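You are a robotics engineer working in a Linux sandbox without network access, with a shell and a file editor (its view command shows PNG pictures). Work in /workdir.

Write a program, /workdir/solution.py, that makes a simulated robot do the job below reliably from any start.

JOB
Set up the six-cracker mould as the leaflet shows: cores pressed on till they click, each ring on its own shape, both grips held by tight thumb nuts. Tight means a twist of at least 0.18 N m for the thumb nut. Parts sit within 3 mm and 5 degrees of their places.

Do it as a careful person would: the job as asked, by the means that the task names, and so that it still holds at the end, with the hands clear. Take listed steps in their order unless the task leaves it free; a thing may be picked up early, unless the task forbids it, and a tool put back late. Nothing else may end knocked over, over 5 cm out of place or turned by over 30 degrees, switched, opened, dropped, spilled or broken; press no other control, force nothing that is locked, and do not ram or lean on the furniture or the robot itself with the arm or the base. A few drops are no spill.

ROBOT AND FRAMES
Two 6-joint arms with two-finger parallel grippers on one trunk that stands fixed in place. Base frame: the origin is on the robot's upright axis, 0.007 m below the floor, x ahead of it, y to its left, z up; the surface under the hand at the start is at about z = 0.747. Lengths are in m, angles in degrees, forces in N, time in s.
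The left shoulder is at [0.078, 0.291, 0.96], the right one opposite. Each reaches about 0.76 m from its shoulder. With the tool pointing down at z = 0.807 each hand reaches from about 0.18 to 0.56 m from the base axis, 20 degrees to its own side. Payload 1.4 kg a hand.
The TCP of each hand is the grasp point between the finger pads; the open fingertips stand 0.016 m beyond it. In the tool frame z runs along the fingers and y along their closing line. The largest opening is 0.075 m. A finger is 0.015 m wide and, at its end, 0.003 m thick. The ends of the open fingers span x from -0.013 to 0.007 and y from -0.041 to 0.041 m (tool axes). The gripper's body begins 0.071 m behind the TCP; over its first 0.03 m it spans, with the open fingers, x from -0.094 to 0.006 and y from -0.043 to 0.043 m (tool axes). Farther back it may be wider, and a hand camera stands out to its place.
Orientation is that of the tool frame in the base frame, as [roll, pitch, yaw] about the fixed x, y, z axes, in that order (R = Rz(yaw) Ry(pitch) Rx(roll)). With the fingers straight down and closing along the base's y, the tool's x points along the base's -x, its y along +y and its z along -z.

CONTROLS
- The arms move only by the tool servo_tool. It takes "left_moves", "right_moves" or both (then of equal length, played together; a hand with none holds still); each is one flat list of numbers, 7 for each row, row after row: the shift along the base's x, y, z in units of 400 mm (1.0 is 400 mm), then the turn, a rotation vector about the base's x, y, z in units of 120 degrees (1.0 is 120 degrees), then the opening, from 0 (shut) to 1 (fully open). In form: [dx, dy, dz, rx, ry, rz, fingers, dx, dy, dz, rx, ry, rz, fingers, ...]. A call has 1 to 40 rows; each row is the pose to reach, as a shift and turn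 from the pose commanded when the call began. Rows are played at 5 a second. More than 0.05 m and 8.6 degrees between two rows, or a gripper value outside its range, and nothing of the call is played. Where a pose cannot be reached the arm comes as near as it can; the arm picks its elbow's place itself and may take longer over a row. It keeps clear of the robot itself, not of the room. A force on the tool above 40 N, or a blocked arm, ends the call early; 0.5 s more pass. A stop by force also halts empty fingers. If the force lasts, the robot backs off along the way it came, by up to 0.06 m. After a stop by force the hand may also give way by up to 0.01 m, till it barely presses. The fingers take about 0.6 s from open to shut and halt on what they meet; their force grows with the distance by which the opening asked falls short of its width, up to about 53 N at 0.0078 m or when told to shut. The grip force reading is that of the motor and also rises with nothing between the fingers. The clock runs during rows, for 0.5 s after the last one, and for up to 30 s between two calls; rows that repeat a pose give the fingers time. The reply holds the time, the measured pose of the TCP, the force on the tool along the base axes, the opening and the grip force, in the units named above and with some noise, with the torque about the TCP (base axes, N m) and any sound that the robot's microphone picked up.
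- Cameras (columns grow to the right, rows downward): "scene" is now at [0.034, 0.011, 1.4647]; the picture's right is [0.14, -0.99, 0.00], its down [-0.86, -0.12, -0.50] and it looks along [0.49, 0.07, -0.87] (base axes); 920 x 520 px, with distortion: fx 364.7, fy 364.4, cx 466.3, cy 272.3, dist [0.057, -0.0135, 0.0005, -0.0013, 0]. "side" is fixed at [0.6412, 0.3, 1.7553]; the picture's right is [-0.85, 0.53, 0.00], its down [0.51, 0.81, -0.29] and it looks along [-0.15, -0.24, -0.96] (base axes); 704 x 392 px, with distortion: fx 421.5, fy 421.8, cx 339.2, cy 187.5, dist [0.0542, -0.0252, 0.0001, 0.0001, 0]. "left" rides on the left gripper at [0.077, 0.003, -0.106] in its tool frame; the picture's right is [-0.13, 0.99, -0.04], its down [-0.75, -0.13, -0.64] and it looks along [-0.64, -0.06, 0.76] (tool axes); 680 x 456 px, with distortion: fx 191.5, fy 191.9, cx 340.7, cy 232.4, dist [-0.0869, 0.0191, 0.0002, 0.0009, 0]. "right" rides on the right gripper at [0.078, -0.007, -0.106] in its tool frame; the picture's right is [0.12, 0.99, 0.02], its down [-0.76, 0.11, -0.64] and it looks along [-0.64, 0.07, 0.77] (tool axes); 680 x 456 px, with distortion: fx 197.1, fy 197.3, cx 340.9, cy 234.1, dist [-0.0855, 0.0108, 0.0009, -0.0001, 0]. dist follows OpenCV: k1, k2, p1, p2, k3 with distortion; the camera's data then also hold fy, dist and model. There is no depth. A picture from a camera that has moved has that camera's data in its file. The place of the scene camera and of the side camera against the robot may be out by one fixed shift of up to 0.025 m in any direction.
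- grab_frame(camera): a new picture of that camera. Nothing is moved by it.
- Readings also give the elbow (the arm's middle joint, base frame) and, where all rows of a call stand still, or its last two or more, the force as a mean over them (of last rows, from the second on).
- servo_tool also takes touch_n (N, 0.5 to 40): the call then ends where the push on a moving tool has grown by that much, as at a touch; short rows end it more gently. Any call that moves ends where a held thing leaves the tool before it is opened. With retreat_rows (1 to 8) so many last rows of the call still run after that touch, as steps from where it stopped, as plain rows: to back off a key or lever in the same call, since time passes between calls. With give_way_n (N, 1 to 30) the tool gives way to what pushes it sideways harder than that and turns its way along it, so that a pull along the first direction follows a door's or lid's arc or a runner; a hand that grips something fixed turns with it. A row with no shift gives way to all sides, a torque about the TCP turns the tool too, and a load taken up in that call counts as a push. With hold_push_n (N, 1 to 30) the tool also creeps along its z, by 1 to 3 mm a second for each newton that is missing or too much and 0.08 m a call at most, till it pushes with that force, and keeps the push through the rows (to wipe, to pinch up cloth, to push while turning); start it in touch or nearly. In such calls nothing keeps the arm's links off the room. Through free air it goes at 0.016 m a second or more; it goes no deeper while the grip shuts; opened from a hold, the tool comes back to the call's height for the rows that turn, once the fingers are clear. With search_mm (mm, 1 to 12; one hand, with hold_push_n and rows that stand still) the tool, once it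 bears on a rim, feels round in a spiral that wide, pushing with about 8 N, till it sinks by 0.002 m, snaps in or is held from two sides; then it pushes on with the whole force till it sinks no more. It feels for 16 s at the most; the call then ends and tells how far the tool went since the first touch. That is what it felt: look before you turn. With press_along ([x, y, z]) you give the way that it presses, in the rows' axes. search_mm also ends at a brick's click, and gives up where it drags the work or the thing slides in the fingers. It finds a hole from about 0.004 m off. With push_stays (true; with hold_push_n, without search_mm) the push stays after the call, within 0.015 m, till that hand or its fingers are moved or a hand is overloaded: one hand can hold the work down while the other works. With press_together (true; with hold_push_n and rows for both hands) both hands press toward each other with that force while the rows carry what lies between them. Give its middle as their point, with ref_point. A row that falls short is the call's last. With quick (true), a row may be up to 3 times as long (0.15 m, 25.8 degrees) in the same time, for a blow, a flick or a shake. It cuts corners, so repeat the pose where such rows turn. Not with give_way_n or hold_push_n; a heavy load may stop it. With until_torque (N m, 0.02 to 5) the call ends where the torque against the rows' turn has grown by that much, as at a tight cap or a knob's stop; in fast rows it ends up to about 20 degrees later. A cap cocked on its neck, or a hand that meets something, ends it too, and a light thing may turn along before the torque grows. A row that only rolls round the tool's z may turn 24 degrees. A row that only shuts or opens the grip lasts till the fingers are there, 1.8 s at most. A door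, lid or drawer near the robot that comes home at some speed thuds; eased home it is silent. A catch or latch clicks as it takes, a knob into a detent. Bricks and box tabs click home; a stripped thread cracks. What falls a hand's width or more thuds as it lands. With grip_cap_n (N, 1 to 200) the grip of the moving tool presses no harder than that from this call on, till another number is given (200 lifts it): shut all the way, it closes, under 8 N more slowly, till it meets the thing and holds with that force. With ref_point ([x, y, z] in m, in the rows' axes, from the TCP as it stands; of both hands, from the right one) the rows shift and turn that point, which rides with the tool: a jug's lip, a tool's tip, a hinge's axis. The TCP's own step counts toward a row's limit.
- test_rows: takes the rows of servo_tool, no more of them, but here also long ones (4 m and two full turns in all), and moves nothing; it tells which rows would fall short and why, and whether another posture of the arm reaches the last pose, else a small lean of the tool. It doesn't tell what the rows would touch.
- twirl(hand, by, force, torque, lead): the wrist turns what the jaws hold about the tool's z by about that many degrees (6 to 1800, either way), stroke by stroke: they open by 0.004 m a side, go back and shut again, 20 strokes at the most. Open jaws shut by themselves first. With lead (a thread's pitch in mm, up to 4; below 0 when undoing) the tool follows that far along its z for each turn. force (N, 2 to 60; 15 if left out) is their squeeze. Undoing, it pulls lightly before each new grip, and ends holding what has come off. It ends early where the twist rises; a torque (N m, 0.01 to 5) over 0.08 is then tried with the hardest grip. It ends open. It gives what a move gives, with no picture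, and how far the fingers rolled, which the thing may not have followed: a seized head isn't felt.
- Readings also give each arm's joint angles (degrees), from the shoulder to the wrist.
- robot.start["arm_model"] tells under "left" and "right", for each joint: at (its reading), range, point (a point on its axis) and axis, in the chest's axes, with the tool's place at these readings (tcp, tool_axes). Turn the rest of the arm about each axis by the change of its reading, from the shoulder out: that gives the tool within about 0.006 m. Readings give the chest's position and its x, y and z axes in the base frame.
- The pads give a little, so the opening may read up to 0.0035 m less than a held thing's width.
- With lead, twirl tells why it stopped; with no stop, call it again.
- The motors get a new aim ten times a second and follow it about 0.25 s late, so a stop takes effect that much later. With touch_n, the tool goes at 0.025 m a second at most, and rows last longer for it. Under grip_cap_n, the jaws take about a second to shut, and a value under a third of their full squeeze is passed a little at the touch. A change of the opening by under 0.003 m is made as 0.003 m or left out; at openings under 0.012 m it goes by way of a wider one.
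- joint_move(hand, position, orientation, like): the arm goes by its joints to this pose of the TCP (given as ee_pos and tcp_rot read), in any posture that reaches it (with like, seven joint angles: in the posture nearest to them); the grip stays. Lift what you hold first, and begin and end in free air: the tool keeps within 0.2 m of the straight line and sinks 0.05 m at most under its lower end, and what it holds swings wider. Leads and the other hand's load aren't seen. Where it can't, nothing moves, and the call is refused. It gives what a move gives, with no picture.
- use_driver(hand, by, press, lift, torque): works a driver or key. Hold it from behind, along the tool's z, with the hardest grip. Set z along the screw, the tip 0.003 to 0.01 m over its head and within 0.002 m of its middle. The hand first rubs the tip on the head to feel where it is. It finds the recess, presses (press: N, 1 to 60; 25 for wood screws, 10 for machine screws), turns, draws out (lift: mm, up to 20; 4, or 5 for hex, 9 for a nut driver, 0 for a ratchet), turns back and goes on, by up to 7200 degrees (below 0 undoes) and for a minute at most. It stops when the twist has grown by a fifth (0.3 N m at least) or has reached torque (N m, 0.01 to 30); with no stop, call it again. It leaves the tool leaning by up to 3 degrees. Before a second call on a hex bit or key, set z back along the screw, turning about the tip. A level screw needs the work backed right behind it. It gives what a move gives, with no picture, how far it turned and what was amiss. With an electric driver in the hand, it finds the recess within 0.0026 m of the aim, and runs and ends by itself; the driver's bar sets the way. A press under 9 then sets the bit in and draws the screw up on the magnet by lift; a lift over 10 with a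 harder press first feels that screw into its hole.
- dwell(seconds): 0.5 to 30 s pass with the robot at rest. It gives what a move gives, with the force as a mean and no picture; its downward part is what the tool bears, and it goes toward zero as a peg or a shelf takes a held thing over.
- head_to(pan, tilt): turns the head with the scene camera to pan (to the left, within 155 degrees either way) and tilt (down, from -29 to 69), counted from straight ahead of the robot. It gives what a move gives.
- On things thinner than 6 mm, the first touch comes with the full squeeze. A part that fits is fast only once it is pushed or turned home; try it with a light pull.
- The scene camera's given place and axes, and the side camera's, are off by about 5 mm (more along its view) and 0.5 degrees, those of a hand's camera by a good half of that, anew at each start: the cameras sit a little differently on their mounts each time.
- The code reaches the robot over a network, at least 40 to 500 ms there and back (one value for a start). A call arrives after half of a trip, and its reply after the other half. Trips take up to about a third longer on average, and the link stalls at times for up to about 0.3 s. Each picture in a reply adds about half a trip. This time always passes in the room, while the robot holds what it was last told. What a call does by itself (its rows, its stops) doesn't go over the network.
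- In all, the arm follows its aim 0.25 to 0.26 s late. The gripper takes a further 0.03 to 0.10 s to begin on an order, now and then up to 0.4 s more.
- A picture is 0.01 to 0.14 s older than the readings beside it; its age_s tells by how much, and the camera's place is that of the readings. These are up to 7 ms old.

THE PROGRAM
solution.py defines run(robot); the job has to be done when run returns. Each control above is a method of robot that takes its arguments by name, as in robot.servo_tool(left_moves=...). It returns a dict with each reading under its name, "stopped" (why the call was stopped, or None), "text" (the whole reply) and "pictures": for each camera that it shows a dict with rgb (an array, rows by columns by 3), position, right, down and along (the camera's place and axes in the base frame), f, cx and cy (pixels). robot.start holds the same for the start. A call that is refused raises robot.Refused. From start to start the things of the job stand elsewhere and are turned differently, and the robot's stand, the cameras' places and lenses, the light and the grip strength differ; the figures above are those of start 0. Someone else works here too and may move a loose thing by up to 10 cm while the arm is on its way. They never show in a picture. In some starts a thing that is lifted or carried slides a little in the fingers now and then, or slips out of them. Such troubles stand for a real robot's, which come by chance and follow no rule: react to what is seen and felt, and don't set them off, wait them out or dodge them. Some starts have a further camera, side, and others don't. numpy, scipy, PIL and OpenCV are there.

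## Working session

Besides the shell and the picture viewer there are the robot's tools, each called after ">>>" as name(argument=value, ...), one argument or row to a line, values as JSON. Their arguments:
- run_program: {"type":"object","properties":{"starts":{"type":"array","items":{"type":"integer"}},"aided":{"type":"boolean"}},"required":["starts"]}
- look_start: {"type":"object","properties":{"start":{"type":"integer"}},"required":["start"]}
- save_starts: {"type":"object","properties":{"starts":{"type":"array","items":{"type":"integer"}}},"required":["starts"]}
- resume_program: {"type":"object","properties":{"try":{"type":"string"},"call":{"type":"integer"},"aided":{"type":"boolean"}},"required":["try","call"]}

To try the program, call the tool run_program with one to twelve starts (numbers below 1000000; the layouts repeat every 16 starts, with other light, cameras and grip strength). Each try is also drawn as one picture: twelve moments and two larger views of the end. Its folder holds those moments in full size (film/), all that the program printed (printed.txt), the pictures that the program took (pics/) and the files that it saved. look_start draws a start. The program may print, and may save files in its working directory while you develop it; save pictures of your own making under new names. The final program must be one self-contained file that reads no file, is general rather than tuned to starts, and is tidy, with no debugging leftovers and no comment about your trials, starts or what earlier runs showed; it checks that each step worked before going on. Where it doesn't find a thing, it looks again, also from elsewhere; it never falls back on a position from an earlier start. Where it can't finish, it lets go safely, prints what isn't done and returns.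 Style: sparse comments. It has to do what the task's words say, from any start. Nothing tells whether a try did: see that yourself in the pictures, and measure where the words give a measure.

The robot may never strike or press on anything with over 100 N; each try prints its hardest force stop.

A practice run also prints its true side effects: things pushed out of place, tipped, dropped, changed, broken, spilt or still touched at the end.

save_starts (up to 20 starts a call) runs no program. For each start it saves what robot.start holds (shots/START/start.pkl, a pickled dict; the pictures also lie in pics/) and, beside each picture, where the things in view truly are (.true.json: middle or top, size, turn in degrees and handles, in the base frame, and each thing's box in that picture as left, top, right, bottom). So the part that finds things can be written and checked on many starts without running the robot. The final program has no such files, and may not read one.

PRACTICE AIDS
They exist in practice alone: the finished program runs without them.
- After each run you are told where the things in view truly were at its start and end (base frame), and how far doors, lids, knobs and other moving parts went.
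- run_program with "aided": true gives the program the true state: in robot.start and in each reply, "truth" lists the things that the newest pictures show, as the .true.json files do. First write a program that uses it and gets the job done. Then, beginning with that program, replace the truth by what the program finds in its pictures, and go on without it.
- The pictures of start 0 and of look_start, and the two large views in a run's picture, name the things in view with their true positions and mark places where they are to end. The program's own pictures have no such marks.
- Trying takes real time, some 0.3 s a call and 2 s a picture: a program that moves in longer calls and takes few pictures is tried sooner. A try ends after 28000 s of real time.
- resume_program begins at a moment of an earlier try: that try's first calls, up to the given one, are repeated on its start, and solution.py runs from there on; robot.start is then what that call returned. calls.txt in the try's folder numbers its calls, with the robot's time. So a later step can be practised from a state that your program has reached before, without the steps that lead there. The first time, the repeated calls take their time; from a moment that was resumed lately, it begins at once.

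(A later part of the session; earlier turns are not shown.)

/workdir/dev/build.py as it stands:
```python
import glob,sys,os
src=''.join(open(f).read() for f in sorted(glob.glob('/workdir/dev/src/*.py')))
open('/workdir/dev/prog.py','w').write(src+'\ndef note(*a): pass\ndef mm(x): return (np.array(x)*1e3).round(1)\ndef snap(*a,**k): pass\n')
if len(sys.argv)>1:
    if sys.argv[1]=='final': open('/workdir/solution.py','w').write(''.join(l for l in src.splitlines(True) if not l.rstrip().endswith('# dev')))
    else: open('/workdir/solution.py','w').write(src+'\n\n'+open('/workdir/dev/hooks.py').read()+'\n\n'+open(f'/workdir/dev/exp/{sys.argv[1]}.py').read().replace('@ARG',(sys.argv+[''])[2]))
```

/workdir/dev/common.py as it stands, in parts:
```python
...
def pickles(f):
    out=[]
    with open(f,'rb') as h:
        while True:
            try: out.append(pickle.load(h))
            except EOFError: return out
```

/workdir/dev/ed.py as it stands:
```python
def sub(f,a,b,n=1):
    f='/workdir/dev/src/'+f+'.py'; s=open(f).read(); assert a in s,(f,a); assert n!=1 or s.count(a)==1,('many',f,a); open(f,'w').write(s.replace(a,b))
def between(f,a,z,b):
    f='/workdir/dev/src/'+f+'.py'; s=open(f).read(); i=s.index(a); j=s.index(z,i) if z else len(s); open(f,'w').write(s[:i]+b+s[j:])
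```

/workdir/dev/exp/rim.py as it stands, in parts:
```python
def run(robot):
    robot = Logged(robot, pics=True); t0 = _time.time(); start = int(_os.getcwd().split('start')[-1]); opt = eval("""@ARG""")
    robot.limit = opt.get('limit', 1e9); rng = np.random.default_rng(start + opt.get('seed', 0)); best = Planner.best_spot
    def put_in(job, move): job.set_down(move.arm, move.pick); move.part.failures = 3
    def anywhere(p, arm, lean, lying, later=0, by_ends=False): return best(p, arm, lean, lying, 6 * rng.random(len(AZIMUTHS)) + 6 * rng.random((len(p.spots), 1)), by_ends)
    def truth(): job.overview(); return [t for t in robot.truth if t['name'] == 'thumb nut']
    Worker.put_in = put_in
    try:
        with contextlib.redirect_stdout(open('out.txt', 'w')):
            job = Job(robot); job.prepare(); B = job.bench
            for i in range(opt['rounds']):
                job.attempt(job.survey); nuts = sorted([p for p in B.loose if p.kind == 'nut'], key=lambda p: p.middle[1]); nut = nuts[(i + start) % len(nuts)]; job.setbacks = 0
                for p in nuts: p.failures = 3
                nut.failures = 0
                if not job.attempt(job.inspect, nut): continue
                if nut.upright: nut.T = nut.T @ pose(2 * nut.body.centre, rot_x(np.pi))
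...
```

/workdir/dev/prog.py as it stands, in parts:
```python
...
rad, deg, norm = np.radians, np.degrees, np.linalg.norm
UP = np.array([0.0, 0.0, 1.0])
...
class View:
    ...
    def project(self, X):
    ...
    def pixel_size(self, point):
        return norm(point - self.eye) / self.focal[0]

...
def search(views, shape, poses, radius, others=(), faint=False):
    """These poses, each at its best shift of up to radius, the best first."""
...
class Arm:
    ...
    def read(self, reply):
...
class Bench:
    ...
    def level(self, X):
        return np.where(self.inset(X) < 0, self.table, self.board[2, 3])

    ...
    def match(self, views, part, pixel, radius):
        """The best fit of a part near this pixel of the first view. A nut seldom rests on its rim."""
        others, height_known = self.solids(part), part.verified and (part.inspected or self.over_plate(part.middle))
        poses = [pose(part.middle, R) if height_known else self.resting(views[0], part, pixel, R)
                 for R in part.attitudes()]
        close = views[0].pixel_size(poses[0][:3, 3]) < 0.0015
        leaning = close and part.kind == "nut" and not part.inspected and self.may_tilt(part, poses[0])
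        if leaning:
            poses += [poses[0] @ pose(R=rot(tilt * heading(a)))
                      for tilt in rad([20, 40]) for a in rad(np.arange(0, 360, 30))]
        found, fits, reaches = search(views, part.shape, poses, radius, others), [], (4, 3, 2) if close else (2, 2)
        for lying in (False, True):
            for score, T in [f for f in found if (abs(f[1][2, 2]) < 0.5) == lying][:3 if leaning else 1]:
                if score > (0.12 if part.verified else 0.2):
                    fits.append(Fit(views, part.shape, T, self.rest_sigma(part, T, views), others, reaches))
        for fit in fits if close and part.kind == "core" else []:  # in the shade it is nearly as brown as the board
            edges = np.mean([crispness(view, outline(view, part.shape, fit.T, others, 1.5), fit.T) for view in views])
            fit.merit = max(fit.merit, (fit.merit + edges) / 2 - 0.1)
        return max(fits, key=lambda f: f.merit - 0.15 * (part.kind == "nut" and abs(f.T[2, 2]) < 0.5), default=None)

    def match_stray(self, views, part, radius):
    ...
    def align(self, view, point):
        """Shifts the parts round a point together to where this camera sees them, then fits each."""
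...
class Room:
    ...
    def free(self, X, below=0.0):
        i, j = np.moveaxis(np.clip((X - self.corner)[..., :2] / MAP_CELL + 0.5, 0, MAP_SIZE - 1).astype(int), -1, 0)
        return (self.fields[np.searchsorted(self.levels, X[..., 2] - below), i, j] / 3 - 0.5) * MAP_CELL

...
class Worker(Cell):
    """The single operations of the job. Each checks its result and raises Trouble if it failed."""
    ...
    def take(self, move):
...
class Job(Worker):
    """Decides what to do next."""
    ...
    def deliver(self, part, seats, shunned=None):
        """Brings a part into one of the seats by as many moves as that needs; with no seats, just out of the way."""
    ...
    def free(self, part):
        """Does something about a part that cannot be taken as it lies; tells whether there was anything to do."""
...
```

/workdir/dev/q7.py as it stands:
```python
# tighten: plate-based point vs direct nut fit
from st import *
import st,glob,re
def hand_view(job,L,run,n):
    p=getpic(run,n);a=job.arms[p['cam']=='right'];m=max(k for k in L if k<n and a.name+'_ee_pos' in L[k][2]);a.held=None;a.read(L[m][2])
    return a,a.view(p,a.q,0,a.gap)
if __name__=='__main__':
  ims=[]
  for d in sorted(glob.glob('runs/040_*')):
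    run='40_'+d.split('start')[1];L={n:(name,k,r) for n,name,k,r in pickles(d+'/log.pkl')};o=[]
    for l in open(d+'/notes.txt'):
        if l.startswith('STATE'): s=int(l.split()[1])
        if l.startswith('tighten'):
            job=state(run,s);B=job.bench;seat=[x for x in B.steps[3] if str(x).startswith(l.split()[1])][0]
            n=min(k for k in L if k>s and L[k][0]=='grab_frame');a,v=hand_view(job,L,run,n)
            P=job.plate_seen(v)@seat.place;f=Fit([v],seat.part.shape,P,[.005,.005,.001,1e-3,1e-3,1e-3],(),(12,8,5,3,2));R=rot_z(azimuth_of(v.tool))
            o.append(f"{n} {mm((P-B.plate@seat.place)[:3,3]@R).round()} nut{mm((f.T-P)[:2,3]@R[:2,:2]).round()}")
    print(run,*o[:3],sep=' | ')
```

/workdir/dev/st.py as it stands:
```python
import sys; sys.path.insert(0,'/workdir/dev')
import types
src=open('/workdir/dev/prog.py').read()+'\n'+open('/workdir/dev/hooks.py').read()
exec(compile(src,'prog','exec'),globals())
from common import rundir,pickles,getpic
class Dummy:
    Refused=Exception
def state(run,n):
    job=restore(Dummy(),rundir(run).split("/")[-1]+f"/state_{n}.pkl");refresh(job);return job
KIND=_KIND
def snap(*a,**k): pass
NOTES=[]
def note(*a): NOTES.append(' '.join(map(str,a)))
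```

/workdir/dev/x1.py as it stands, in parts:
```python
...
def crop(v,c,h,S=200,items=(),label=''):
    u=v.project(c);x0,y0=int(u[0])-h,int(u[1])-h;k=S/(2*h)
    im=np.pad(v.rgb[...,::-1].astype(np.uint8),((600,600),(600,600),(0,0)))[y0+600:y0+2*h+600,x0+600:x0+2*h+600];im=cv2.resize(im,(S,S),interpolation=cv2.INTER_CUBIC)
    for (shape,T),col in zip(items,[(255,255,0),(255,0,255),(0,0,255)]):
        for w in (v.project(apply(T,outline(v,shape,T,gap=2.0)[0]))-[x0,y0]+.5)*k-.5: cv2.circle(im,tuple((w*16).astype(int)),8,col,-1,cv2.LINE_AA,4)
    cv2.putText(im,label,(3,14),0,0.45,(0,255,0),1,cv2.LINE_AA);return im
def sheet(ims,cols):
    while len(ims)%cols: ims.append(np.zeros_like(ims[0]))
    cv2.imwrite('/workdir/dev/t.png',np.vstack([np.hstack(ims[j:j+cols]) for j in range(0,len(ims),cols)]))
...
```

>>> run_program(
  starts=[210,208,211,214,217,221],
  aided=true,
)

```text
start 210: the program ran to its end; ended at 779 s after 415 calls; force stops 0; side effects: none; picture: runs/060_start210/film.png
truly, at the start (base frame, m): round ring middle [0.391, 0.653, 0.756], turned 146.0 degrees; six-sided ring middle [0.308, 0.602, 0.756], turned 85.0 degrees; square ring middle [0.206, 0.571, 0.756], turned 160.0 degrees; round ring middle [0.611, 0.198, 0.756], turned -159.0 degrees; six-sided ring middle [0.503, 0.168, 0.756], turned -169.0 degrees; square ring middle [0.69, 0.289, 0.756], turned -59.0 degrees; wooden grip middle [0.324, 0.396, 0.756], turned 127.0 degrees; wooden grip middle [0.412, 0.259, 0.756], turned 133.0 degrees; mould core middle [0.204, 0.385, 0.755], turned -61.0 degrees; mould core middle [0.247, 0.347, 0.755], turned 6.0 degrees; mould core middle [0.306, 0.316, 0.755], turned 67.0 degrees; mould core middle [0.312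, 0.291, 0.759], turned -175.0 degrees; mould core middle [0.338, 0.25, 0.755], turned 17.0 degrees; mould core middle [0.369, 0.208, 0.755], turned 121.0 degrees; thumb nut middle [0.167, 0.471, 0.753], turned 28.0 degrees; thumb nut middle [0.463, 0.092, 0.753], turned -82.0 degrees
truly, at the end (base frame, m): round ring middle [0.391, 0.653, 0.756], turned 146.0 degrees; six-sided ring middle [0.308, 0.602, 0.756], turned 85.0 degrees; square ring middle [0.206, 0.571, 0.756], turned 160.0 degrees; round ring middle [0.611, 0.198, 0.756], turned -159.0 degrees; six-sided ring middle [0.536, 0.194, 0.756], turned -166.0 degrees; square ring middle [0.69, 0.289, 0.756], turned -59.0 degrees; wooden grip middle [0.324, 0.395, 0.756], turned 127.0 degrees; wooden grip middle [0.412, 0.259, 0.756], turned 133.0 degrees; mould core middle [0.206, 0.384, 0.755], turned -37.0 degrees; mould core middle [0.249, 0.345, 0.755], turned -44.0 degrees; mould core middle [0.307, 0.318, 0.755], turned 58.0 degrees; mould core middle [0.312, 0.291, 0.759], turned -175.0 degrees; mould core middle [0.339, 0.251, 0.755], turned 28.0 degrees; mould core middle [0.369, 0.21, 0.755], turned 101.0 degrees; thumb nut middle [0.527, 0.12, 0.753], turned 114.0 degrees; thumb nut middle [0.472, 0.116, 0.753], turned -123.0 degrees

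start 208: the program ran to its end; ended at 830 s after 508 calls; force stops 0; side effects: none; picture: runs/060_start208/film.png
truly, at the start (base frame, m): round ring middle [0.702, 0.274, 0.761], turned -53.0 degrees; six-sided ring middle [0.529, 0.263, 0.765], turned -44.0 degrees; square ring middle [0.452, 0.314, 0.765], turned -28.0 degrees; round ring middle [0.447, -0.223, 0.765], turned -37.0 degrees; six-sided ring middle [0.354, -0.178, 0.765], turned 37.0 degrees; square ring middle [0.57, -0.22, 0.765], turned -106.0 degrees; wooden grip middle [0.429, 0.158, 0.765], turned 63.0 degrees; wooden grip middle [0.37, -0.025, 0.765], turned 86.0 degrees; mould core middle [0.393, 0.211, 0.764], turned 46.0 degrees; mould core middle [0.292, 0.14, 0.755], turned -129.0 degrees; mould core middle [0.332, 0.107, 0.768], turned 144.0 degrees; mould core middle [0.322, 0.064, 0.764], turned 60.0 degrees; mould core middle [0.316, -0.01, 0.764], turned 74.0 degrees; mould core middle [0.319, -0.083, 0.764], turned -97.0 degrees; thumb nut middle [0.322, 0.266, 0.754], turned -180.0 degrees; thumb nut middle [0.277, -0.143, 0.763], turned 152.0 degrees
truly, at the end (base frame, m): round ring middle [0.702, 0.274, 0.761], turned -53.0 degrees; six-sided ring middle [0.529, 0.263, 0.765], turned -44.0 degrees; square ring middle [0.452, 0.314, 0.765], turned -28.0 degrees; round ring middle [0.447, -0.223, 0.765], turned -37.0 degrees; six-sided ring middle [0.354, -0.178, 0.765], turned 37.0 degrees; square ring middle [0.57, -0.22, 0.765], turned -106.0 degrees; wooden grip middle [0.426, 0.151, 0.765], turned 64.0 degrees; wooden grip middle [0.37, -0.025, 0.765], turned 86.0 degrees; mould core middle [0.391, 0.216, 0.764], turned 52.0 degrees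; mould core middle [0.292, 0.14, 0.755], turned -129.0 degrees; mould core middle [0.331, 0.105, 0.768], turned 144.0 degrees; mould core middle [0.323, 0.065, 0.764], turned 51.0 degrees; mould core middle [0.317, -0.008, 0.764], turned 61.0 degrees; mould core middle [0.32, -0.085, 0.764], turned -82.0 degrees; thumb nut middle [0.428, -0.153, 0.763], turned 116.0 degrees; thumb nut middle [0.608, 0.236, 0.763], turned -135.0 degrees

start 211: the program ran to its end; ended at 1058 s after 581 calls; force stops 0; side effects: none; picture: runs/060_start211/film.png
truly, at the start (base frame, m): round ring middle [0.686, -0.18, 0.761], turned -130.0 degrees; six-sided ring middle [0.602, 0.283, 0.761], turned -54.0 degrees; square ring middle [0.511, 0.299, 0.761], turned 112.0 degrees; round ring middle [0.451, 0.261, 0.761], turned 2.0 degrees; six-sided ring middle [0.504, -0.207, 0.761], turned 128.0 degrees; square ring middle [0.574, -0.175, 0.761], turned -71.0 degrees; wooden grip middle [0.434, 0.117, 0.761], turned 76.0 degrees; wooden grip middle [0.469, -0.027, 0.761], turned 94.0 degrees; mould core middle [0.367, 0.211, 0.76], turned -32.0 degrees; mould core middle [0.318, 0.152, 0.751], turned 113.0 degrees; mould core middle [0.365, 0.048, 0.764], turned -99.0 degrees; mould core middle [0.378, 0.014, 0.764], turned -105.0 degrees; mould core middle [0.383, -0.1, 0.76], turned -16.0 degrees; mould core middle [0.407, -0.144, 0.76], turned 12.0 degrees; thumb nut middle [0.389, 0.255, 0.759], turned 93.0 degrees; thumb nut middle [0.43, -0.159, 0.759], turned -57.0 degrees
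truly, at the end (base frame, m): round ring middle [0.686, -0.18, 0.761], turned -130.0 degrees; six-sided ring middle [0.602, 0.283, 0.761], turned -54.0 degrees; square ring middle [0.511, 0.299, 0.761], turned 112.0 degrees; round ring middle [0.451, 0.261, 0.761], turned 2.0 degrees; six-sided ring middle [0.505, -0.207, 0.761], turned 128.0 degrees; square ring middle [0.574, -0.175, 0.761], turned -71.0 degrees; wooden grip middle [0.434, 0.117, 0.761], turned 76.0 degrees; wooden grip middle [0.469, -0.027, 0.761], turned 94.0 degrees; mould core middle [0.369, 0.211, 0.76], turned 1.0 degrees; mould core middle [0.318, 0.152, 0.751], turned 113.0 degrees; mould core middle [0.365, 0.048, 0.764], turned -99.0 degrees; mould core middle [0.378, 0.014, 0.764], turned -105.0 degrees; mould core middle [0.385, -0.099, 0.76], turned 26.0 degrees; mould core middle [0.407, -0.147, 0.76], turned -74.0 degrees; thumb nut middle [0.382, 0.278, 0.759], turned 92.0 degrees; thumb nut middle [0.483, -0.138, 0.759], turned -6.0 degrees

start 214: the program ran to its end; ended at 884 s after 565 calls; force stops 0; side effects: none; picture: runs/060_start214/film.png
truly, at the start (base frame, m): round ring middle [0.696, 0.31, 0.76], turned -23.0 degrees; six-sided ring middle [0.636, -0.218, 0.76], turned -76.0 degrees; square ring middle [0.463, 0.271, 0.76], turned -60.0 degrees; round ring middle [0.583, 0.294, 0.76], turned -171.0 degrees; six-sided ring middle [0.513, -0.242, 0.76], turned -154.0 degrees; square ring middle [0.721, -0.154, 0.76], turned -99.0 degrees; wooden grip middle [0.488, 0.125, 0.76], turned -113.0 degrees; wooden grip middle [0.502, -0.054, 0.76], turned 114.0 degrees; mould core middle [0.381, 0.198, 0.759], turned 108.0 degrees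; mould core middle [0.385, 0.132, 0.759], turned 9.0 degrees; mould core middle [0.413, 0.08, 0.763], turned -142.0 degrees; mould core middle [0.428, -0.01, 0.763], turned 91.0 degrees; mould core middle [0.447, -0.06, 0.763], turned -136.0 degrees; mould core middle [0.446, -0.114, 0.763], turned 116.0 degrees; thumb nut middle [0.378, 0.283, 0.758], turned 103.0 degrees; thumb nut middle [0.442, -0.204, 0.758], turned 163.0 degrees
truly, at the end (base frame, m): round ring middle [0.696, 0.31, 0.76], turned -23.0 degrees; six-sided ring middle [0.636, -0.218, 0.76], turned -76.0 degrees; square ring middle [0.463, 0.271, 0.76], turned -60.0 degrees; round ring middle [0.583, 0.293, 0.76], turned -171.0 degrees; six-sided ring middle [0.514, -0.242, 0.76], turned -154.0 degrees; square ring middle [0.721, -0.154, 0.76], turned -99.0 degrees; wooden grip middle [0.488, 0.125, 0.76], turned -113.0 degrees; wooden grip middle [0.502, -0.054, 0.76], turned 114.0 degrees; mould core middle [0.383, 0.199, 0.759], turned 35.0 degrees; mould core middle [0.385, 0.13, 0.759], turned -78.0 degrees; mould core middle [0.418, 0.075, 0.763], turned -137.0 degrees; mould core middle [0.428, -0.01, 0.763], turned 91.0 degrees; mould core middle [0.447, -0.06, 0.763], turned -136.0 degrees; mould core middle [0.446, -0.114, 0.763], turned 116.0 degrees; thumb nut middle [0.441, 0.17, 0.758], turned 59.0 degrees; thumb nut middle [0.466, -0.152, 0.758], turned 151.0 degrees

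start 217: the program ran to its end; ended at 930 s after 602 calls; force stops 0; side effects: none; picture: runs/060_start217/film.png
truly, at the start (base frame, m): round ring middle [0.679, 0.222, 0.752], turned -143.0 degrees; six-sided ring middle [0.606, 0.209, 0.752], turned -127.0 degrees; square ring middle [0.487, 0.237, 0.752], turned 57.0 degrees; round ring middle [0.557, -0.271, 0.752], turned 48.0 degrees; six-sided ring middle [0.483, -0.234, 0.752], turned -98.0 degrees; square ring middle [0.677, -0.283, 0.752], turned 77.0 degrees; wooden grip middle [0.466, 0.083, 0.752], turned 97.0 degrees; wooden grip middle [0.465, -0.09, 0.752], turned 72.0 degrees; mould core middle [0.416, 0.155, 0.751], turned -12.0 degrees; mould core middle [0.369, 0.125, 0.751], turned 96.0 degrees; mould core middle [0.387, 0.025, 0.751], turned -17.0 degrees; mould core middle [0.389, -0.017, 0.755], turned 151.0 degrees; mould core middle [0.385, -0.093, 0.755], turned 63.0 degrees; mould core middle [0.391, -0.135, 0.751], turned -53.0 degrees; thumb nut middle [0.432, 0.254, 0.749], turned -15.0 degrees; thumb nut middle [0.397, -0.178, 0.749], turned -105.0 degrees
truly, at the end (base frame, m): round ring middle [0.679, 0.222, 0.752], turned -143.0 degrees; six-sided ring middle [0.606, 0.209, 0.752], turned -127.0 degrees; square ring middle [0.487, 0.237, 0.752], turned 57.0 degrees; round ring middle [0.558, -0.271, 0.752], turned 48.0 degrees; six-sided ring middle [0.483, -0.234, 0.752], turned -98.0 degrees; square ring middle [0.677, -0.283, 0.752], turned 77.0 degrees; wooden grip middle [0.466, 0.083, 0.752], turned 97.0 degrees; wooden grip middle [0.466, -0.09, 0.752], turned 72.0 degrees; mould core middle [0.418, 0.155, 0.751], turned -1.0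 degrees; mould core middle [0.371, 0.126, 0.751], turned 26.0 degrees; mould core middle [0.389, 0.024, 0.751], turned -31.0 degrees; mould core middle [0.388, -0.013, 0.755], turned 152.0 degrees; mould core middle [0.385, -0.093, 0.755], turned 63.0 degrees; mould core middle [0.392, -0.136, 0.751], turned -38.0 degrees; thumb nut middle [0.441, -0.248, 0.749], turned -59.0 degrees; thumb nut middle [0.446, -0.335, 0.74], turned 77.0 degrees

start 221: the program ran to its end; ended at 888 s after 526 calls; force stops 0; side effects: none; picture: runs/060_start221/film.png
truly, at the start (base frame, m): round ring middle [0.697, -0.03, 0.762], turned -116.0 degrees; six-sided ring middle [0.565, -0.003, 0.765], turned -139.0 degrees; square ring middle [0.509, -0.493, 0.765], turned 164.0 degrees; round ring middle [0.45, -0.021, 0.765], turned 164.0 degrees; six-sided ring middle [0.407, -0.451, 0.765], turned 161.0 degrees; square ring middle [0.613, -0.535, 0.765], turned -32.0 degrees; wooden grip middle [0.438, -0.173, 0.765], turned -88.0 degrees; wooden grip middle [0.415, -0.333, 0.765], turned 86.0 degrees; mould core middle [0.372, -0.127, 0.764], turned -30.0 degrees; mould core middle [0.3, -0.17, 0.755], turned 177.0 degrees; mould core middle [0.352, -0.249, 0.769], turned -17.0 degrees; mould core middle [0.36, -0.292, 0.764], turned -12.0 degrees; mould core middle [0.328, -0.315, 0.769], turned -10.0 degrees; mould core middle [0.325, -0.427, 0.764], turned -46.0 degrees; thumb nut middle [0.374, -0.044, 0.763], turned 67.0 degrees; thumb nut middle [0.34, -0.454, 0.763], turned -7.0 degrees
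truly, at the end (base frame, m): round ring middle [0.697, -0.03, 0.762], turned -116.0 degrees; six-sided ring middle [0.566, -0.003, 0.765], turned -139.0 degrees; square ring middle [0.509, -0.493, 0.765], turned 164.0 degrees; round ring middle [0.448, -0.022, 0.765], turned 163.0 degrees; six-sided ring middle [0.408, -0.451, 0.765], turned 161.0 degrees; square ring middle [0.613, -0.535, 0.765], turned -32.0 degrees; wooden grip middle [0.438, -0.173, 0.765], turned -88.0 degrees; wooden grip middle [0.415, -0.333, 0.765], turned 86.0 degrees; mould core middle [0.372, -0.127, 0.764], turned -30.0 degrees; mould core middle [0.3, -0.17, 0.755], turned 177.0 degrees; mould core middle [0.352, -0.249, 0.769], turned -17.0 degrees; mould core middle [0.36, -0.292, 0.764], turned -12.0 degrees; mould core middle [0.328, -0.315, 0.769], turned -10.0 degrees; mould core middle [0.325, -0.427, 0.764], turned -46.0 degrees; thumb nut middle [0.394, -0.058, 0.763], turned -31.0 degrees; thumb nut middle [0.38, -0.193, 0.768], turned 80.0 degrees
```

```bash
cd /workdir; cat > dev/rs.sh <<'E'
for d in runs/0$1_start*; do echo "== ${d#*start}"; grep -E "^(RIM|UP|GIVEN|TROUBLE|DRAG|Trace|MOVE [0-9]+ nut)" $d/notes.txt | sed -E -e "s/\['.*//; s/\(\[[^]]*\], ([0-9]+)\)/\1/g; s/^MOVE [0-9]+ nut.*tilt ([0-9]+) cost inf.*/m\1!/; s/^MOVE [0-9]+ nut.*tilt ([0-9]+) cost.*/m\1/; s/TROUBLE /T/; s/the hand does not get to.*/noget/; s/there is no room to take.*/noroom/; s/a [a-z ]* is not where.*/notseen/; s/the fingers did not close.*/noclose/; s/no part for.*/nopart/; s/ cost.*//; s/stopped in.*/slip/" | tr '\n' ' ' | sed 's/RIM/\n/g; s/  */ /g' | cut -c1-230 | grep .; done
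E
bash dev/rs.sh 60
```

```text
== 208
m180 T78 noget 
 83 [0, 0] UP 86 m180 T102 noclose 
 107 [0, 0] UP 110 m180 
 139 [0, 90] m90 T161 noget m90 m90 m0 UP 233 m180 
 254 [90, 0] m180 T270 noclose m90 m90 m0 UP 343 m180 
 369 [0, 90] m90 m0 UP 419 m180 
 441 [90, 0] m90 m90 m0 UP 508 
== 210
m180 
 66 [0, 90] m90 m0 UP 118 m180 
 139 [90, 0] m90 m0 UP 187 m180 T206 slip 
 209 [0, 0] UP 213 m180 
 242 [0, 90] m90 m0 UP 288 m180 T308 noget 
 313 [0, 0] UP 316 m180 
 341 [90, 0] m0 m90 m0 UP 415 
== 211
m180 
 87 [90, 0] m90 m0 UP 137 m180 
 162 [0, 90] m90 m0 UP 212 m180 
 233 [90, 0] m90 m0 UP 284 m180 
 310 [0, 90] m90 m0 UP 360 m180 
 389 [90, 0] m90 m0 UP 440 m180 
 470 [0, 90] m180 T497 noget m180 T526 noget m90 m0 UP 581 
== 214
m180 
 84 [0, 90] m90 m0 UP 132 m180 
 158 [180, 0] m180 m90 m90 m0 UP 250 m180 
 276 [0, 90] m90 m90 T307 noroom m90 m0 UP 356 m180 T376 noget 
 381 [0, 0] UP 384 m180 
 410 [0, 90] m0 T436 noclose m90 m0 UP 488 m180 
 513 [90, 0] m90 m0 UP 565 
== 217
T63 notseen m180 
 90 [0, 90] m90 m0 UP 136 m180 
 157 [90, 0] m0 T173 noclose m90 T188 noroom m90 T210 noget m90 m0 UP 261 m180 
 290 [90, 0] m90 m0 UP 336 m180 T357 noclose 
 362 [0, 180] m20! m0 m20! m0 m20! m0 m20! m0 m20! m0 m20! m0 m20! m0 m20! m0 m20! m0 GIVEN UP 600 [0, 180] 
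== 221
m180 
 84 [90, 0] m90 T97 noroom m90 m0 UP 149 m180 
 174 [0, 90] m90 m0 UP 220 m180 
 250 [0, 90] m90 T262 noroom m90 m180 T302 noclose m0 T322 noclose m180 T351 noget m180 T376 noclose m180 T391 notseen m0 T412 noclose m0 T436 noclose m180 m180 m0 GIVEN UP 524 [0, 90] 
```

```bash
cd /workdir; sed -n 203,263p dev/src/b_vision.py; sed -n 289,357p dev/src/b_vision.py; sed -n 3,66p dev/src/b_vision.py
```

```text
# ---------------------------------------------------------------- fitting shapes to pictures

def outline(view, shape, T, others=(), gap=2.5):
    """The visible outline of a shape at pose T: points and directions in its own frame, and colours."""
    eye = apply(inv(T), view.eye)
    parts = []
    for prism in shape:
        size = view.pixel_size(apply(T, prism.centre))
        X, out = prism.silhouette(eye, max(gap * size, min(prism.radius / 12, 0.006)))
        if prism.wall:
            keep = np.isinf(prism.hit(eye, X + 1.5 * size * out))
            X, out = X[keep], out[keep]
        parts.append((X, out * size, np.full(len(X), prism.colour, object), np.full(len(X), id(prism))))
    X, out, colours, owners = (np.concatenate(p) for p in zip(*parts))
    world = apply(T, X - out)
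    sight = world - view.eye
    keep = np.ones(len(X), bool)
    for other, place in [(shape, T), *others]:
        local, local_eye = apply(inv(place), world), apply(inv(place), view.eye)
        for prism in other:
            aside = norm(np.cross(apply(place, prism.centre) - view.eye, sight), axis=1)
            near = (aside < prism.radius * norm(sight, axis=1)) & (owners != id(prism))
            if near.any():
                keep[near] &= prism.hit(local_eye, local[near]) > 1
    return X[keep], out[keep], colours[keep]


def contrast(view, edge, T, shifts=np.zeros((1, 3)), depth=1.5):
    """How well an outline parts its colour from the rest, for each shift; and the share that is in view."""
    X, out, colours = edge
    total, seen = np.zeros(len(shifts)), np.zeros(len(shifts))
    for colour in set(colours):
        own = colours == colour
        inner, outer = (view.project(apply(T, X[own] + s * depth * out[own]) + shifts[:, None]) for s in (-1, 1))
        visible = view.sees(inner) & view.sees(outer)
        like = view.likeness(colour)
        total += ((view.sample(like, inner) - view.sample(like, outer)) * visible).sum(1)
        seen += visible.sum(1)
    return total / np.maximum(seen, 0.5 * len(X) + 1), seen / (len(X) + 1e-9)


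def crispness(view, edge, T, shifts=np.zeros((1, 3)), faint=False):
    """For each shift, the share of an outline along which the picture has an edge of whatever colours.

    faint: it is that of a white thing on grey, so soft edges count too, and colour inside it counts against it."""
    X, out, _ = edge
    at = view.project(apply(T, X + np.array([-5, -2, 2, 5])[:, None, None, None] * out) + shifts[:, None])
    light, seen = np.log(view.sample(view.rgb, at) + 8), view.sees(at).all(0)
    within, across, beyond = norm(np.diff(gaussian_filter1d(light, 1.5, axis=2), axis=0), axis=3)
    marks = across > 1.5 * np.maximum(within, beyond) + 0.03
    if faint:
        marks = (marks + np.minimum(across / 0.25, 1) + view.sample(view.likeness("white"), at[0]) - 1) / 2
    return (seen * marks).sum(1) / (seen.sum(1) + 5)


def disc(radius, step, heights=(0,)):
    axis = np.arange(-np.ceil(radius / step), np.ceil(radius / step) + 1) * step
    return np.array([(x, y, z) for x in axis for y in axis for z in heights if np.hypot(x, y) <= radius + step / 2])

    steps = np.arange(-reach - 5, reach + 5.1, 0.5)
    lines = at[:, None] + steps[:, None] * across[:, None]
    like = np.zeros(lines.shape[:2])
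    for colour in set(colours):
        like[colours == colour] = view.sample(view.likeness(colour), lines[colours == colour])
    sums = np.cumsum(like, 1)
    middle = np.arange(10, len(steps) - 10)
    drop = (sums[:, middle - 1] - sums[:, middle - 6] - sums[:, middle + 5] + sums[:, middle]) / 5
    best = (drop * (1 - 0.3 * (steps[middle] / reach) ** 2)).argmax(1)
    rows = np.arange(len(X))
    near = middle[best][:, None] + np.arange(-10, 11)
    window = lines[rows[:, None], near]
    rgb = view.sample(view.rgb, window) ** GAMMA * 255 ** (1 - GAMMA)

    # The edge is placed by the part of the inner colour that shading of the outer one cannot produce.
    inner, outer = rgb[:, 4:7].mean(1), rgb[:, -6:-2].mean(1) + 1
    shade = outer / norm(outer, axis=1, keepdims=True)
    brighter = ((inner - outer) * shade).sum(1, keepdims=True) * shade
    hue = inner - outer - brighter
    signal = hue + brighter / (1 + (norm(hue, axis=1, keepdims=True) / 6) ** 4)
    slope = -gaussian_filter1d(np.einsum("nsc,nc->ns", rgb, signal), 1.6, order=1, mode="nearest")
    peak = slope[:, 6:-6].argmax(1) + 6
    before, top, after = (slope[rows, peak + i] for i in (-1, 0, 1))
    where = steps[near[rows, peak]] + 0.25 * (after - before) / np.maximum(2 * top - before - after, 1e-6)
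    good = (drop[rows, best] > 0.35) & view.sees(window[:, 6:-6]).all(1) & (top >= np.maximum(before, after))
    return X[good], (at + where[:, None] * across)[good], across[good]


def twisted(T, d):
    return pose(T[:3, 3] + d[:3], rot(d[3:]) @ T[:3, :3])


def difference(A, B):
    return np.r_[A[:3, 3] - B[:3, 3], rotvec(A[:3, :3] @ B[:3, :3].T)]


class Fit:
    """Pose of a shape fitted to the edges in some views, held near T by sigma (shifts, then turns, in these axes).

    Blur and shade move all edges in or out alike; that swell is fitted too, so that it does not pass for distance."""

    def __init__(self, views, shape, T, sigma, others=(), reaches=(5, 3, 2), axes=np.eye(3)):
        scaled = np.kron(np.eye(2), axes) / sigma
        prior, stiffness, swell = T, block_diag(scaled @ scaled.T, SWELL), 0.0
        for reach in reaches:
            edges = [outline(view, shape, T, others) for view in views]
            marks = [find_edges(view, edge, T, reach) for view, edge in zip(views, edges)]

            def misses(P):
                return swell + np.concatenate([((view.project(apply(P, X)) - at) * across).sum(1)
                                               for view, (X, at, across) in zip(views, marks)])

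            for _ in range(3):
                miss = misses(T)
                slopes = [(misses(twisted(T, 1e-5 * d)) - miss) / 1e-5 for d in np.eye(6)]
                J = np.stack(slopes + [np.ones(len(miss))], 1)
                weight = 1 / (1 + (miss / (0.25 * reach)) ** 2) / (0.5 * reach) ** 2
                normal = J.T @ (J * weight[:, None])
                gradient = J.T @ (weight * miss) + stiffness @ np.r_[difference(T, prior), swell]
                step = -np.linalg.solve(normal + stiffness, gradient)
                T, swell = twisted(T, step[:6]), swell + step[6]
        self.T, self.information = T, normal[:6, :6]
        self.swell = swell  # dev
        self.count = int((abs(miss) < 0.8).sum())
        self.share = self.count / (sum(len(edge[0]) for edge in edges) + 1e-9)
        scores, seen = np.array([contrast(v, edge, T) for v, edge in zip(views, edges)])[..., 0].T
        self.found = self.share / (seen.mean() + 1e-9)
        worst = scores[seen > 0.4].min(initial=1)
        self.merit = min((scores.mean() + self.share / max(seen.mean(), 0.5)) / 2, 0.15 + worst)
# ---------------------------------------------------------------- shapes

class Prism:
    """Upright prism over a convex outline. It is hollow if it has a wall, and its top edge may be bevelled."""

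    def __init__(self, colour, sides, width, low, high, wall=0.0, length=None, centre=(0, 0), turn=0.0, bevel=0.0):
        self.colour, self.low, self.high, self.wall = colour, low, high, wall
        angles = turn + 2 * np.pi * np.arange(sides) / sides
        self.normals = n = np.c_[np.cos(angles), np.sin(angles), np.zeros(sides)]
        half = np.full(sides, width / 2)
        half[1::2] = (length or width) / 2
        self.offsets = half + n[:, :2] @ centre
        self.centre = np.array([*centre, (low + high) / 2])
        profile = [(0, low), (0, high - bevel)] + [(bevel, high)] * bool(bevel)
        profile += [(wall, high), (wall, low)] * bool(wall)
        self.rims = [self.corners(self.offsets - inset) + z * UP for inset, z in profile]
        self.faces = [-UP, n] + [n + UP] * bool(bevel) + [UP] + [-n, -UP] * bool(wall)
        self.points = np.vstack([self.rims[0], self.rims[0] + (high - low) * UP])
        self.radius = norm(self.points - self.centre, axis=1).max()

    def filled(self, d=(0, 0, 0)):
        return Prism(self.colour, len(self.normals), 2 * self.offsets[0], self.low + d[2], self.high + d[2], 0.0,
                     2 * self.offsets[1], d[:2], angle_of(self.normals[0]))

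    def corners(self, offsets):
        a, b = np.roll(self.normals, 1, 0), self.normals
        da, db = np.roll(offsets, 1), offsets
        det = a[:, 0] * b[:, 1] - a[:, 1] * b[:, 0]
        return np.c_[(da * b[:, 1] - db * a[:, 1]) / det, (db * a[:, 0] - da * b[:, 0]) / det, 0 * det]

    def silhouette(self, eye, step):
        """Points along the outline seen from eye, and the outward direction across the line of sight."""
        foot, n = self.rims[0], self.normals
        facing = n @ eye > self.offsets
        edge = (facing != np.roll(facing, 1)) & (self.high > self.low)
        starts, ends, outs = [foot[edge]], [self.rims[1][edge]], [(n + np.roll(n, 1, 0))[edge]]
        for rim, face, next_face in zip(self.rims, self.faces, self.faces[1:]):
            edge = ((eye - rim) * face).sum(1) * ((eye - rim) * next_face).sum(1) < 0
            starts.append(rim[edge])
            ends.append(np.roll(rim, -1, 0)[edge])
            outs.append((face + next_face)[edge])
        starts, runs, outs = np.vstack(starts), np.vstack(ends) - np.vstack(starts), np.vstack(outs)
        lengths = norm(np.cross(runs, starts - eye), axis=1) / norm(starts - eye, axis=1) + 1e-9
        total = np.cumsum(lengths)
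        s = np.arange(step / 2, total[-1], step)
        i = np.searchsorted(total, s)
        X = starts[i] + runs[i] * (1 - (total[i] - s) / lengths[i])[:, None]
        out = np.cross(runs[i], X - eye)
        return X, out * (np.sign((out * outs[i]).sum(1)) / norm(out, axis=1))[:, None]

    def hit(self, eye, X):
        """Where the rays from eye through X first meet the prism: 1 at X, infinite for a miss."""
        def span(normals, offsets):
            rate = (X - eye) @ normals.T + 1e-15
            t = (offsets - normals @ eye) / rate
            return np.where(rate < 0, t, -np.inf).max(1), np.where(rate > 0, t, np.inf).min(1)

        first, last = span(np.vstack([self.normals, UP, -UP]), np.r_[self.offsets, self.high, -self.low])
        if self.wall:
            enter, leave = span(self.normals, self.offsets - self.wall)
            first = np.where((enter < first) & (first < leave), leave, first)
        return np.where((first <= last) & (first > 0), first, np.inf)
```

```bash
cd /workdir && python3 dev/build.py && cat > dev/y3.py <<'E'
# nut inspections: flat against lying fits
from x1 import *
import os
def nutcases(nos):
  for no in nos:
    for d in sorted(glob.glob(f'runs/0{no}_*')):
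        run=f'{no}_'+d.split('start')[1];L={n:(name,k,r) for n,name,k,r in pickles(d+'/log.pkl')};s=None
        for l in open(d+'/notes.txt'):
            if l.startswith('STATE'): s=int(l.split()[1])
            elif l.startswith(('MOVE','UP','RIM','TROUBLE')):
                if s and l.startswith('MOVE') and l.split()[2]=='nut' and os.path.exists(d+f'/state_{s}.pkl'):
                    n=int(l.split()[1]);c=np.array(re.search(r'\[(.*?)\]',l)[1].split(),float)/1e3
                    looks=[k for k in L if s<k<=n and L[k][0]=='grab_frame'][:2]
                    T=[t for k in looks for t in L[k][2].get('truth') or [] if t['name']=='thumb nut' and norm(c-t['centre'])<0.03]
                    if len(looks)==2 and T:
                        job=state(run,s);B=job.bench;P=[p for p in B.loose if p.kind=='nut' and not p.guesses and not p.inspected and norm(p.middle-c)<0.03]
                        if P: yield run,s,job,P[0],[hand_view(job,L,run,k)[1] for k in looks],T[0]
                s=None
if __name__=='__main__':
    ims=[];F=st.Fit
    for run,s,job,p,vs,t in nutcases(sys.argv[1].split()):
        B=job.bench;B.align(vs[0],p.middle);got=[]
        def spy(*a,**k): got.append(F(*a,**k));return got[-1]
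        st.Fit=spy;best=B.match(vs,p,vs[0].project(p.middle),0.008);st.Fit=F
        f=[max([g for g in got if (abs(g.T[2,2])<0.5)==ly],key=lambda g:g.merit,default=None) for ly in (0,1)]
        m=[g.merit if g else 0 for g in f];h=[1e3*(g.T[2,3]-B.level(g.T[:3,3])) if g else 0 for g in f];ly=45<t['tilt']<135;bad=(abs(best.T[2,2])<0.5)!=ly
        print(run,s,'t%d'%t['tilt'],'flat %.2f h%.0f lying %.2f h%.0f'%(m[0],h[0],m[1],h[1]),'d %.2f'%(m[1]-m[0]),'BAD'*int(bad))
        if bad and len(ims)<24: ims+=[crop(v,best.T[:3,3],int(0.026/v.pixel_size(p.middle)),170,[(p.shape,g.T) for g in f if g],f'{run[3:]}:{s}') for v in vs]
    if ims: sheet(ims,8)
E
timeout 550 python3 dev/y3.py "40 41 42 46 47 54 55 56 57" > /tmp/y3b.txt 2>&1 & timeout 550 python3 dev/y3.py 60 > /tmp/y3a.txt 2>&1; wait; sort -k11 -n /tmp/y3a.txt; wc -l < /tmp/y3b.txt; sort -k11 -n /tmp/y3b.txt | tail -14
```

```text
60_214 163 t180 flat 0.87 h3 lying 0.34 h7 d -0.53 
60_221 397 t90 flat 0.45 h12 lying 0.40 h15 d -0.06 BAD
60_217 384 t180 flat 0.47 h6 lying 0.44 h7 d -0.04 
60_221 311 t90 flat 0.46 h12 lying 0.45 h15 d -0.01 BAD
60_221 445 t90 flat 0.43 h9 lying 0.47 h12 d 0.04 BAD
60_208 259 t90 flat 0.61 h12 lying 0.70 h11 d 0.09 BAD
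60_217 194 t90 flat 0.44 h12 lying 0.55 h14 d 0.11 BAD
60_221 385 t90 flat 0.42 h12 lying 0.53 h18 d 0.11 BAD
60_221 421 t90 flat 0.35 h11 lying 0.47 h14 d 0.11 BAD
60_217 162 t90 flat 0.50 h6 lying 0.63 h12 d 0.12 BAD
60_221 179 t90 flat 0.38 h6 lying 0.51 h12 d 0.12 BAD
60_221 331 t90 flat 0.34 h13 lying 0.46 h13 d 0.12 BAD
60_211 167 t90 flat 0.45 h5 lying 0.58 h10 d 0.13 BAD
60_210 346 t90 flat 0.42 h5 lying 0.58 h14 d 0.15 
60_211 506 t90 flat 0.54 h9 lying 0.69 h10 d 0.15 BAD
60_221 360 t90 flat 0.45 h9 lying 0.61 h14 d 0.16 
60_210 247 t90 flat 0.36 h13 lying 0.54 h14 d 0.18 
60_221 255 t90 flat 0.46 h13 lying 0.63 h14 d 0.18 
60_221 268 t90 flat 0.40 h12 lying 0.58 h12 d 0.18 
60_221 103 t90 flat 0.40 h6 lying 0.59 h11 d 0.19 
60_210 370 t90 flat 0.31 h12 lying 0.51 h13 d 0.20 
60_211 475 t90 flat 0.50 h9 lying 0.70 h11 d 0.20 
60_214 445 t90 flat 0.53 h8 lying 0.73 h11 d 0.20 
60_221 89 t90 flat 0.43 h8 lying 0.62 h12 d 0.20 
60_214 89 t90 flat 0.56 h11 lying 0.78 h10 d 0.22 
60_208 170 t90 flat 0.44 h11 lying 0.67 h13 d 0.23 
60_210 144 t90 flat 0.34 h6 lying 0.59 h12 d 0.24 
60_211 535 t90 flat 0.43 h9 lying 0.67 h11 d 0.24 
60_217 219 t90 flat 0.41 h13 lying 0.65 h15 d 0.24 
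60_208 279 t90 flat 0.45 h11 lying 0.71 h12 d 0.26 
60_208 374 t90 flat 0.31 h6 lying 0.57 h12 d 0.26 
60_210 71 t90 flat 0.26 h6 lying 0.53 h13 d 0.27 
60_214 415 t90 flat 0.52 h6 lying 0.79 h11 d 0.27 
60_214 518 t90 flat 0.54 h10 lying 0.81 h11 d 0.27 
60_208 144 t90 flat 0.44 h12 lying 0.72 h13 d 0.28 
60_211 238 t90 flat 0.36 h11 lying 0.66 h11 d 0.29 
60_211 394 t90 flat 0.38 h11 lying 0.68 h11 d 0.29 
60_217 182 t90 flat 0.25 h13 lying 0.54 h14 d 0.29 
60_211 315 t90 flat 0.46 h10 lying 0.77 h11 d 0.31 
60_214 281 t90 flat 0.48 h10 lying 0.80 h12 d 0.32 
60_214 313 t90 flat 0.43 h10 lying 0.79 h11 d 0.36 
60_208 446 t90 flat 0.32 h10 lying 0.72 h12 d 0.40 
60_211 92 t90 flat 0.35 h7 lying 0.75 h10 d 0.40 
60_217 95 t90 flat 0.34 h12 lying 0.77 h14 d 0.43 
60_217 295 t90 flat 0.32 h13 lying 0.77 h14 d 0.45 
61
57_204 1104 t0 flat 0.60 h7 lying 0.44 h9 d -0.16 
56_197 60 t0 flat 0.68 h8 lying 0.52 h19 d -0.15 
46_184 108 t42 flat 0.81 h10 lying 0.68 h12 d -0.14 
55_202 61 t0 flat 0.55 h7 lying 0.40 h9 d -0.14 
57_197 990 t0 flat 0.53 h7 lying 0.39 h9 d -0.14 
47_168 108 t42 flat 0.74 h10 lying 0.60 h12 d -0.13 
46_168 108 t42 flat 0.75 h10 lying 0.63 h12 d -0.12 
56_202 61 t0 flat 0.56 h7 lying 0.44 h8 d -0.12 
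57_192 969 t0 flat 0.39 h7 lying 0.40 h9 d 0.01 
57_205 1182 t90 flat 0.47 h13 lying 0.58 h15 d 0.11 BAD
57_205 1127 t90 flat 0.53 h13 lying 0.66 h15 d 0.14 BAD
57_205 1154 t90 flat 0.57 h13 lying 0.75 h15 d 0.18 
56_198 909 t90 flat 0.38 h10 lying 0.72 h11 d 0.34 
56_203 1020 t90 flat 0.38 h11 lying 0.82 h11 d 0.44 
```

```bash
cd /workdir && cat > dev/e90.py <<'E'
from ed import *
sub('f_bench','''        return max(fits, key=lambda f: f.merit - 0.15 * (part.kind == "nut" and abs(f.T[2, 2]) < 0.5), default=None)
''','''        rarity = (part.kind == "nut") * (0.15 if len(views) == 1 else 0.07 - 0.05 * min(part.failures, 2))
        return max(fits, key=lambda fit: fit.merit - rarity * (abs(fit.T[2, 2]) < 0.5), default=None)
''')
f='/workdir/dev/exp/rim.py';s=open(f).read()
s=s.replace("    Worker.put_in = put_in\n","    Worker.put_in = put_in; deliver, free = Job.deliver, Job.free\n    Job.deliver = lambda job, p, seats, shunned=None: (p.failures < 20 or not seats) and deliver(job, p, seats, shunned); Job.free = lambda job, p: p.failures < 20 and free(job, p)\n")
open(f,'w').write(s)
E
python3 dev/e90.py && python3 dev/build.py rim "{'limit':2400,'rounds':6}"; grep -E -A7 "^STATE (384|410) " runs/060_start217/notes.txt | cut -c1-140; grep -B3 -A3 -E "^TROUBLE (97|262) " runs/060_start221/notes.txt | cut -c1-150
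```

```text
STATE 384 RIM
  align 3 [-1.5 -3.   0. ]
  locate nut [ 4.3 -2.9 -3.8] tilt 20 merit 0.48
  hole nut tilt 20 cos 0.44 measure 0.97
MOVE 388 nut [ 445.4 -338.8  738. ] tilt 20 cost inf False
  align 3 [0.  1.5 0. ]
  locate nut [0.4 0.5 1. ] tilt 0 merit 0.90
  hole nut tilt 0 cos 0.62 measure 0.64
MOVE 95 nut [ 385.9 -223.8  771.3] tilt 90 cost 2.5 ('right', 50, -51, 'None', [389.3, -76.5, 775.4], -210, 39)
  align 6 [0. 0. 0.]
  locate nut [-1.   2.4 -0. ] tilt 90 merit 0.54
TROUBLE 97 there is no room to take a nut ['advance', '<genexpr>', 'deliver', 'take', 'regrasp']
plate [-0.1  0.  -0.   0.   0.  -0.4] 0.97
STATE 103 RIM
  align 7 [-1.5  1.5  0. ]
--
MOVE 259 nut [ 384.6 -208.   773.3] tilt 90 cost 4.1 ('left', -30, -179, 'None', [504.0, -54.1, 775.8], -30, 50)
  align 7 [0. 0. 0.]
  locate nut [0.3 0.2 0. ] tilt 90 merit 0.58
TROUBLE 262 there is no room to take a nut ['advance', '<genexpr>', 'deliver', 'take', 'regrasp']
plate [-0. -0. -0. -0. -0. -0.] 0.97
STATE 268 RIM
  align 7 [-1.5  1.5  0. ]
```

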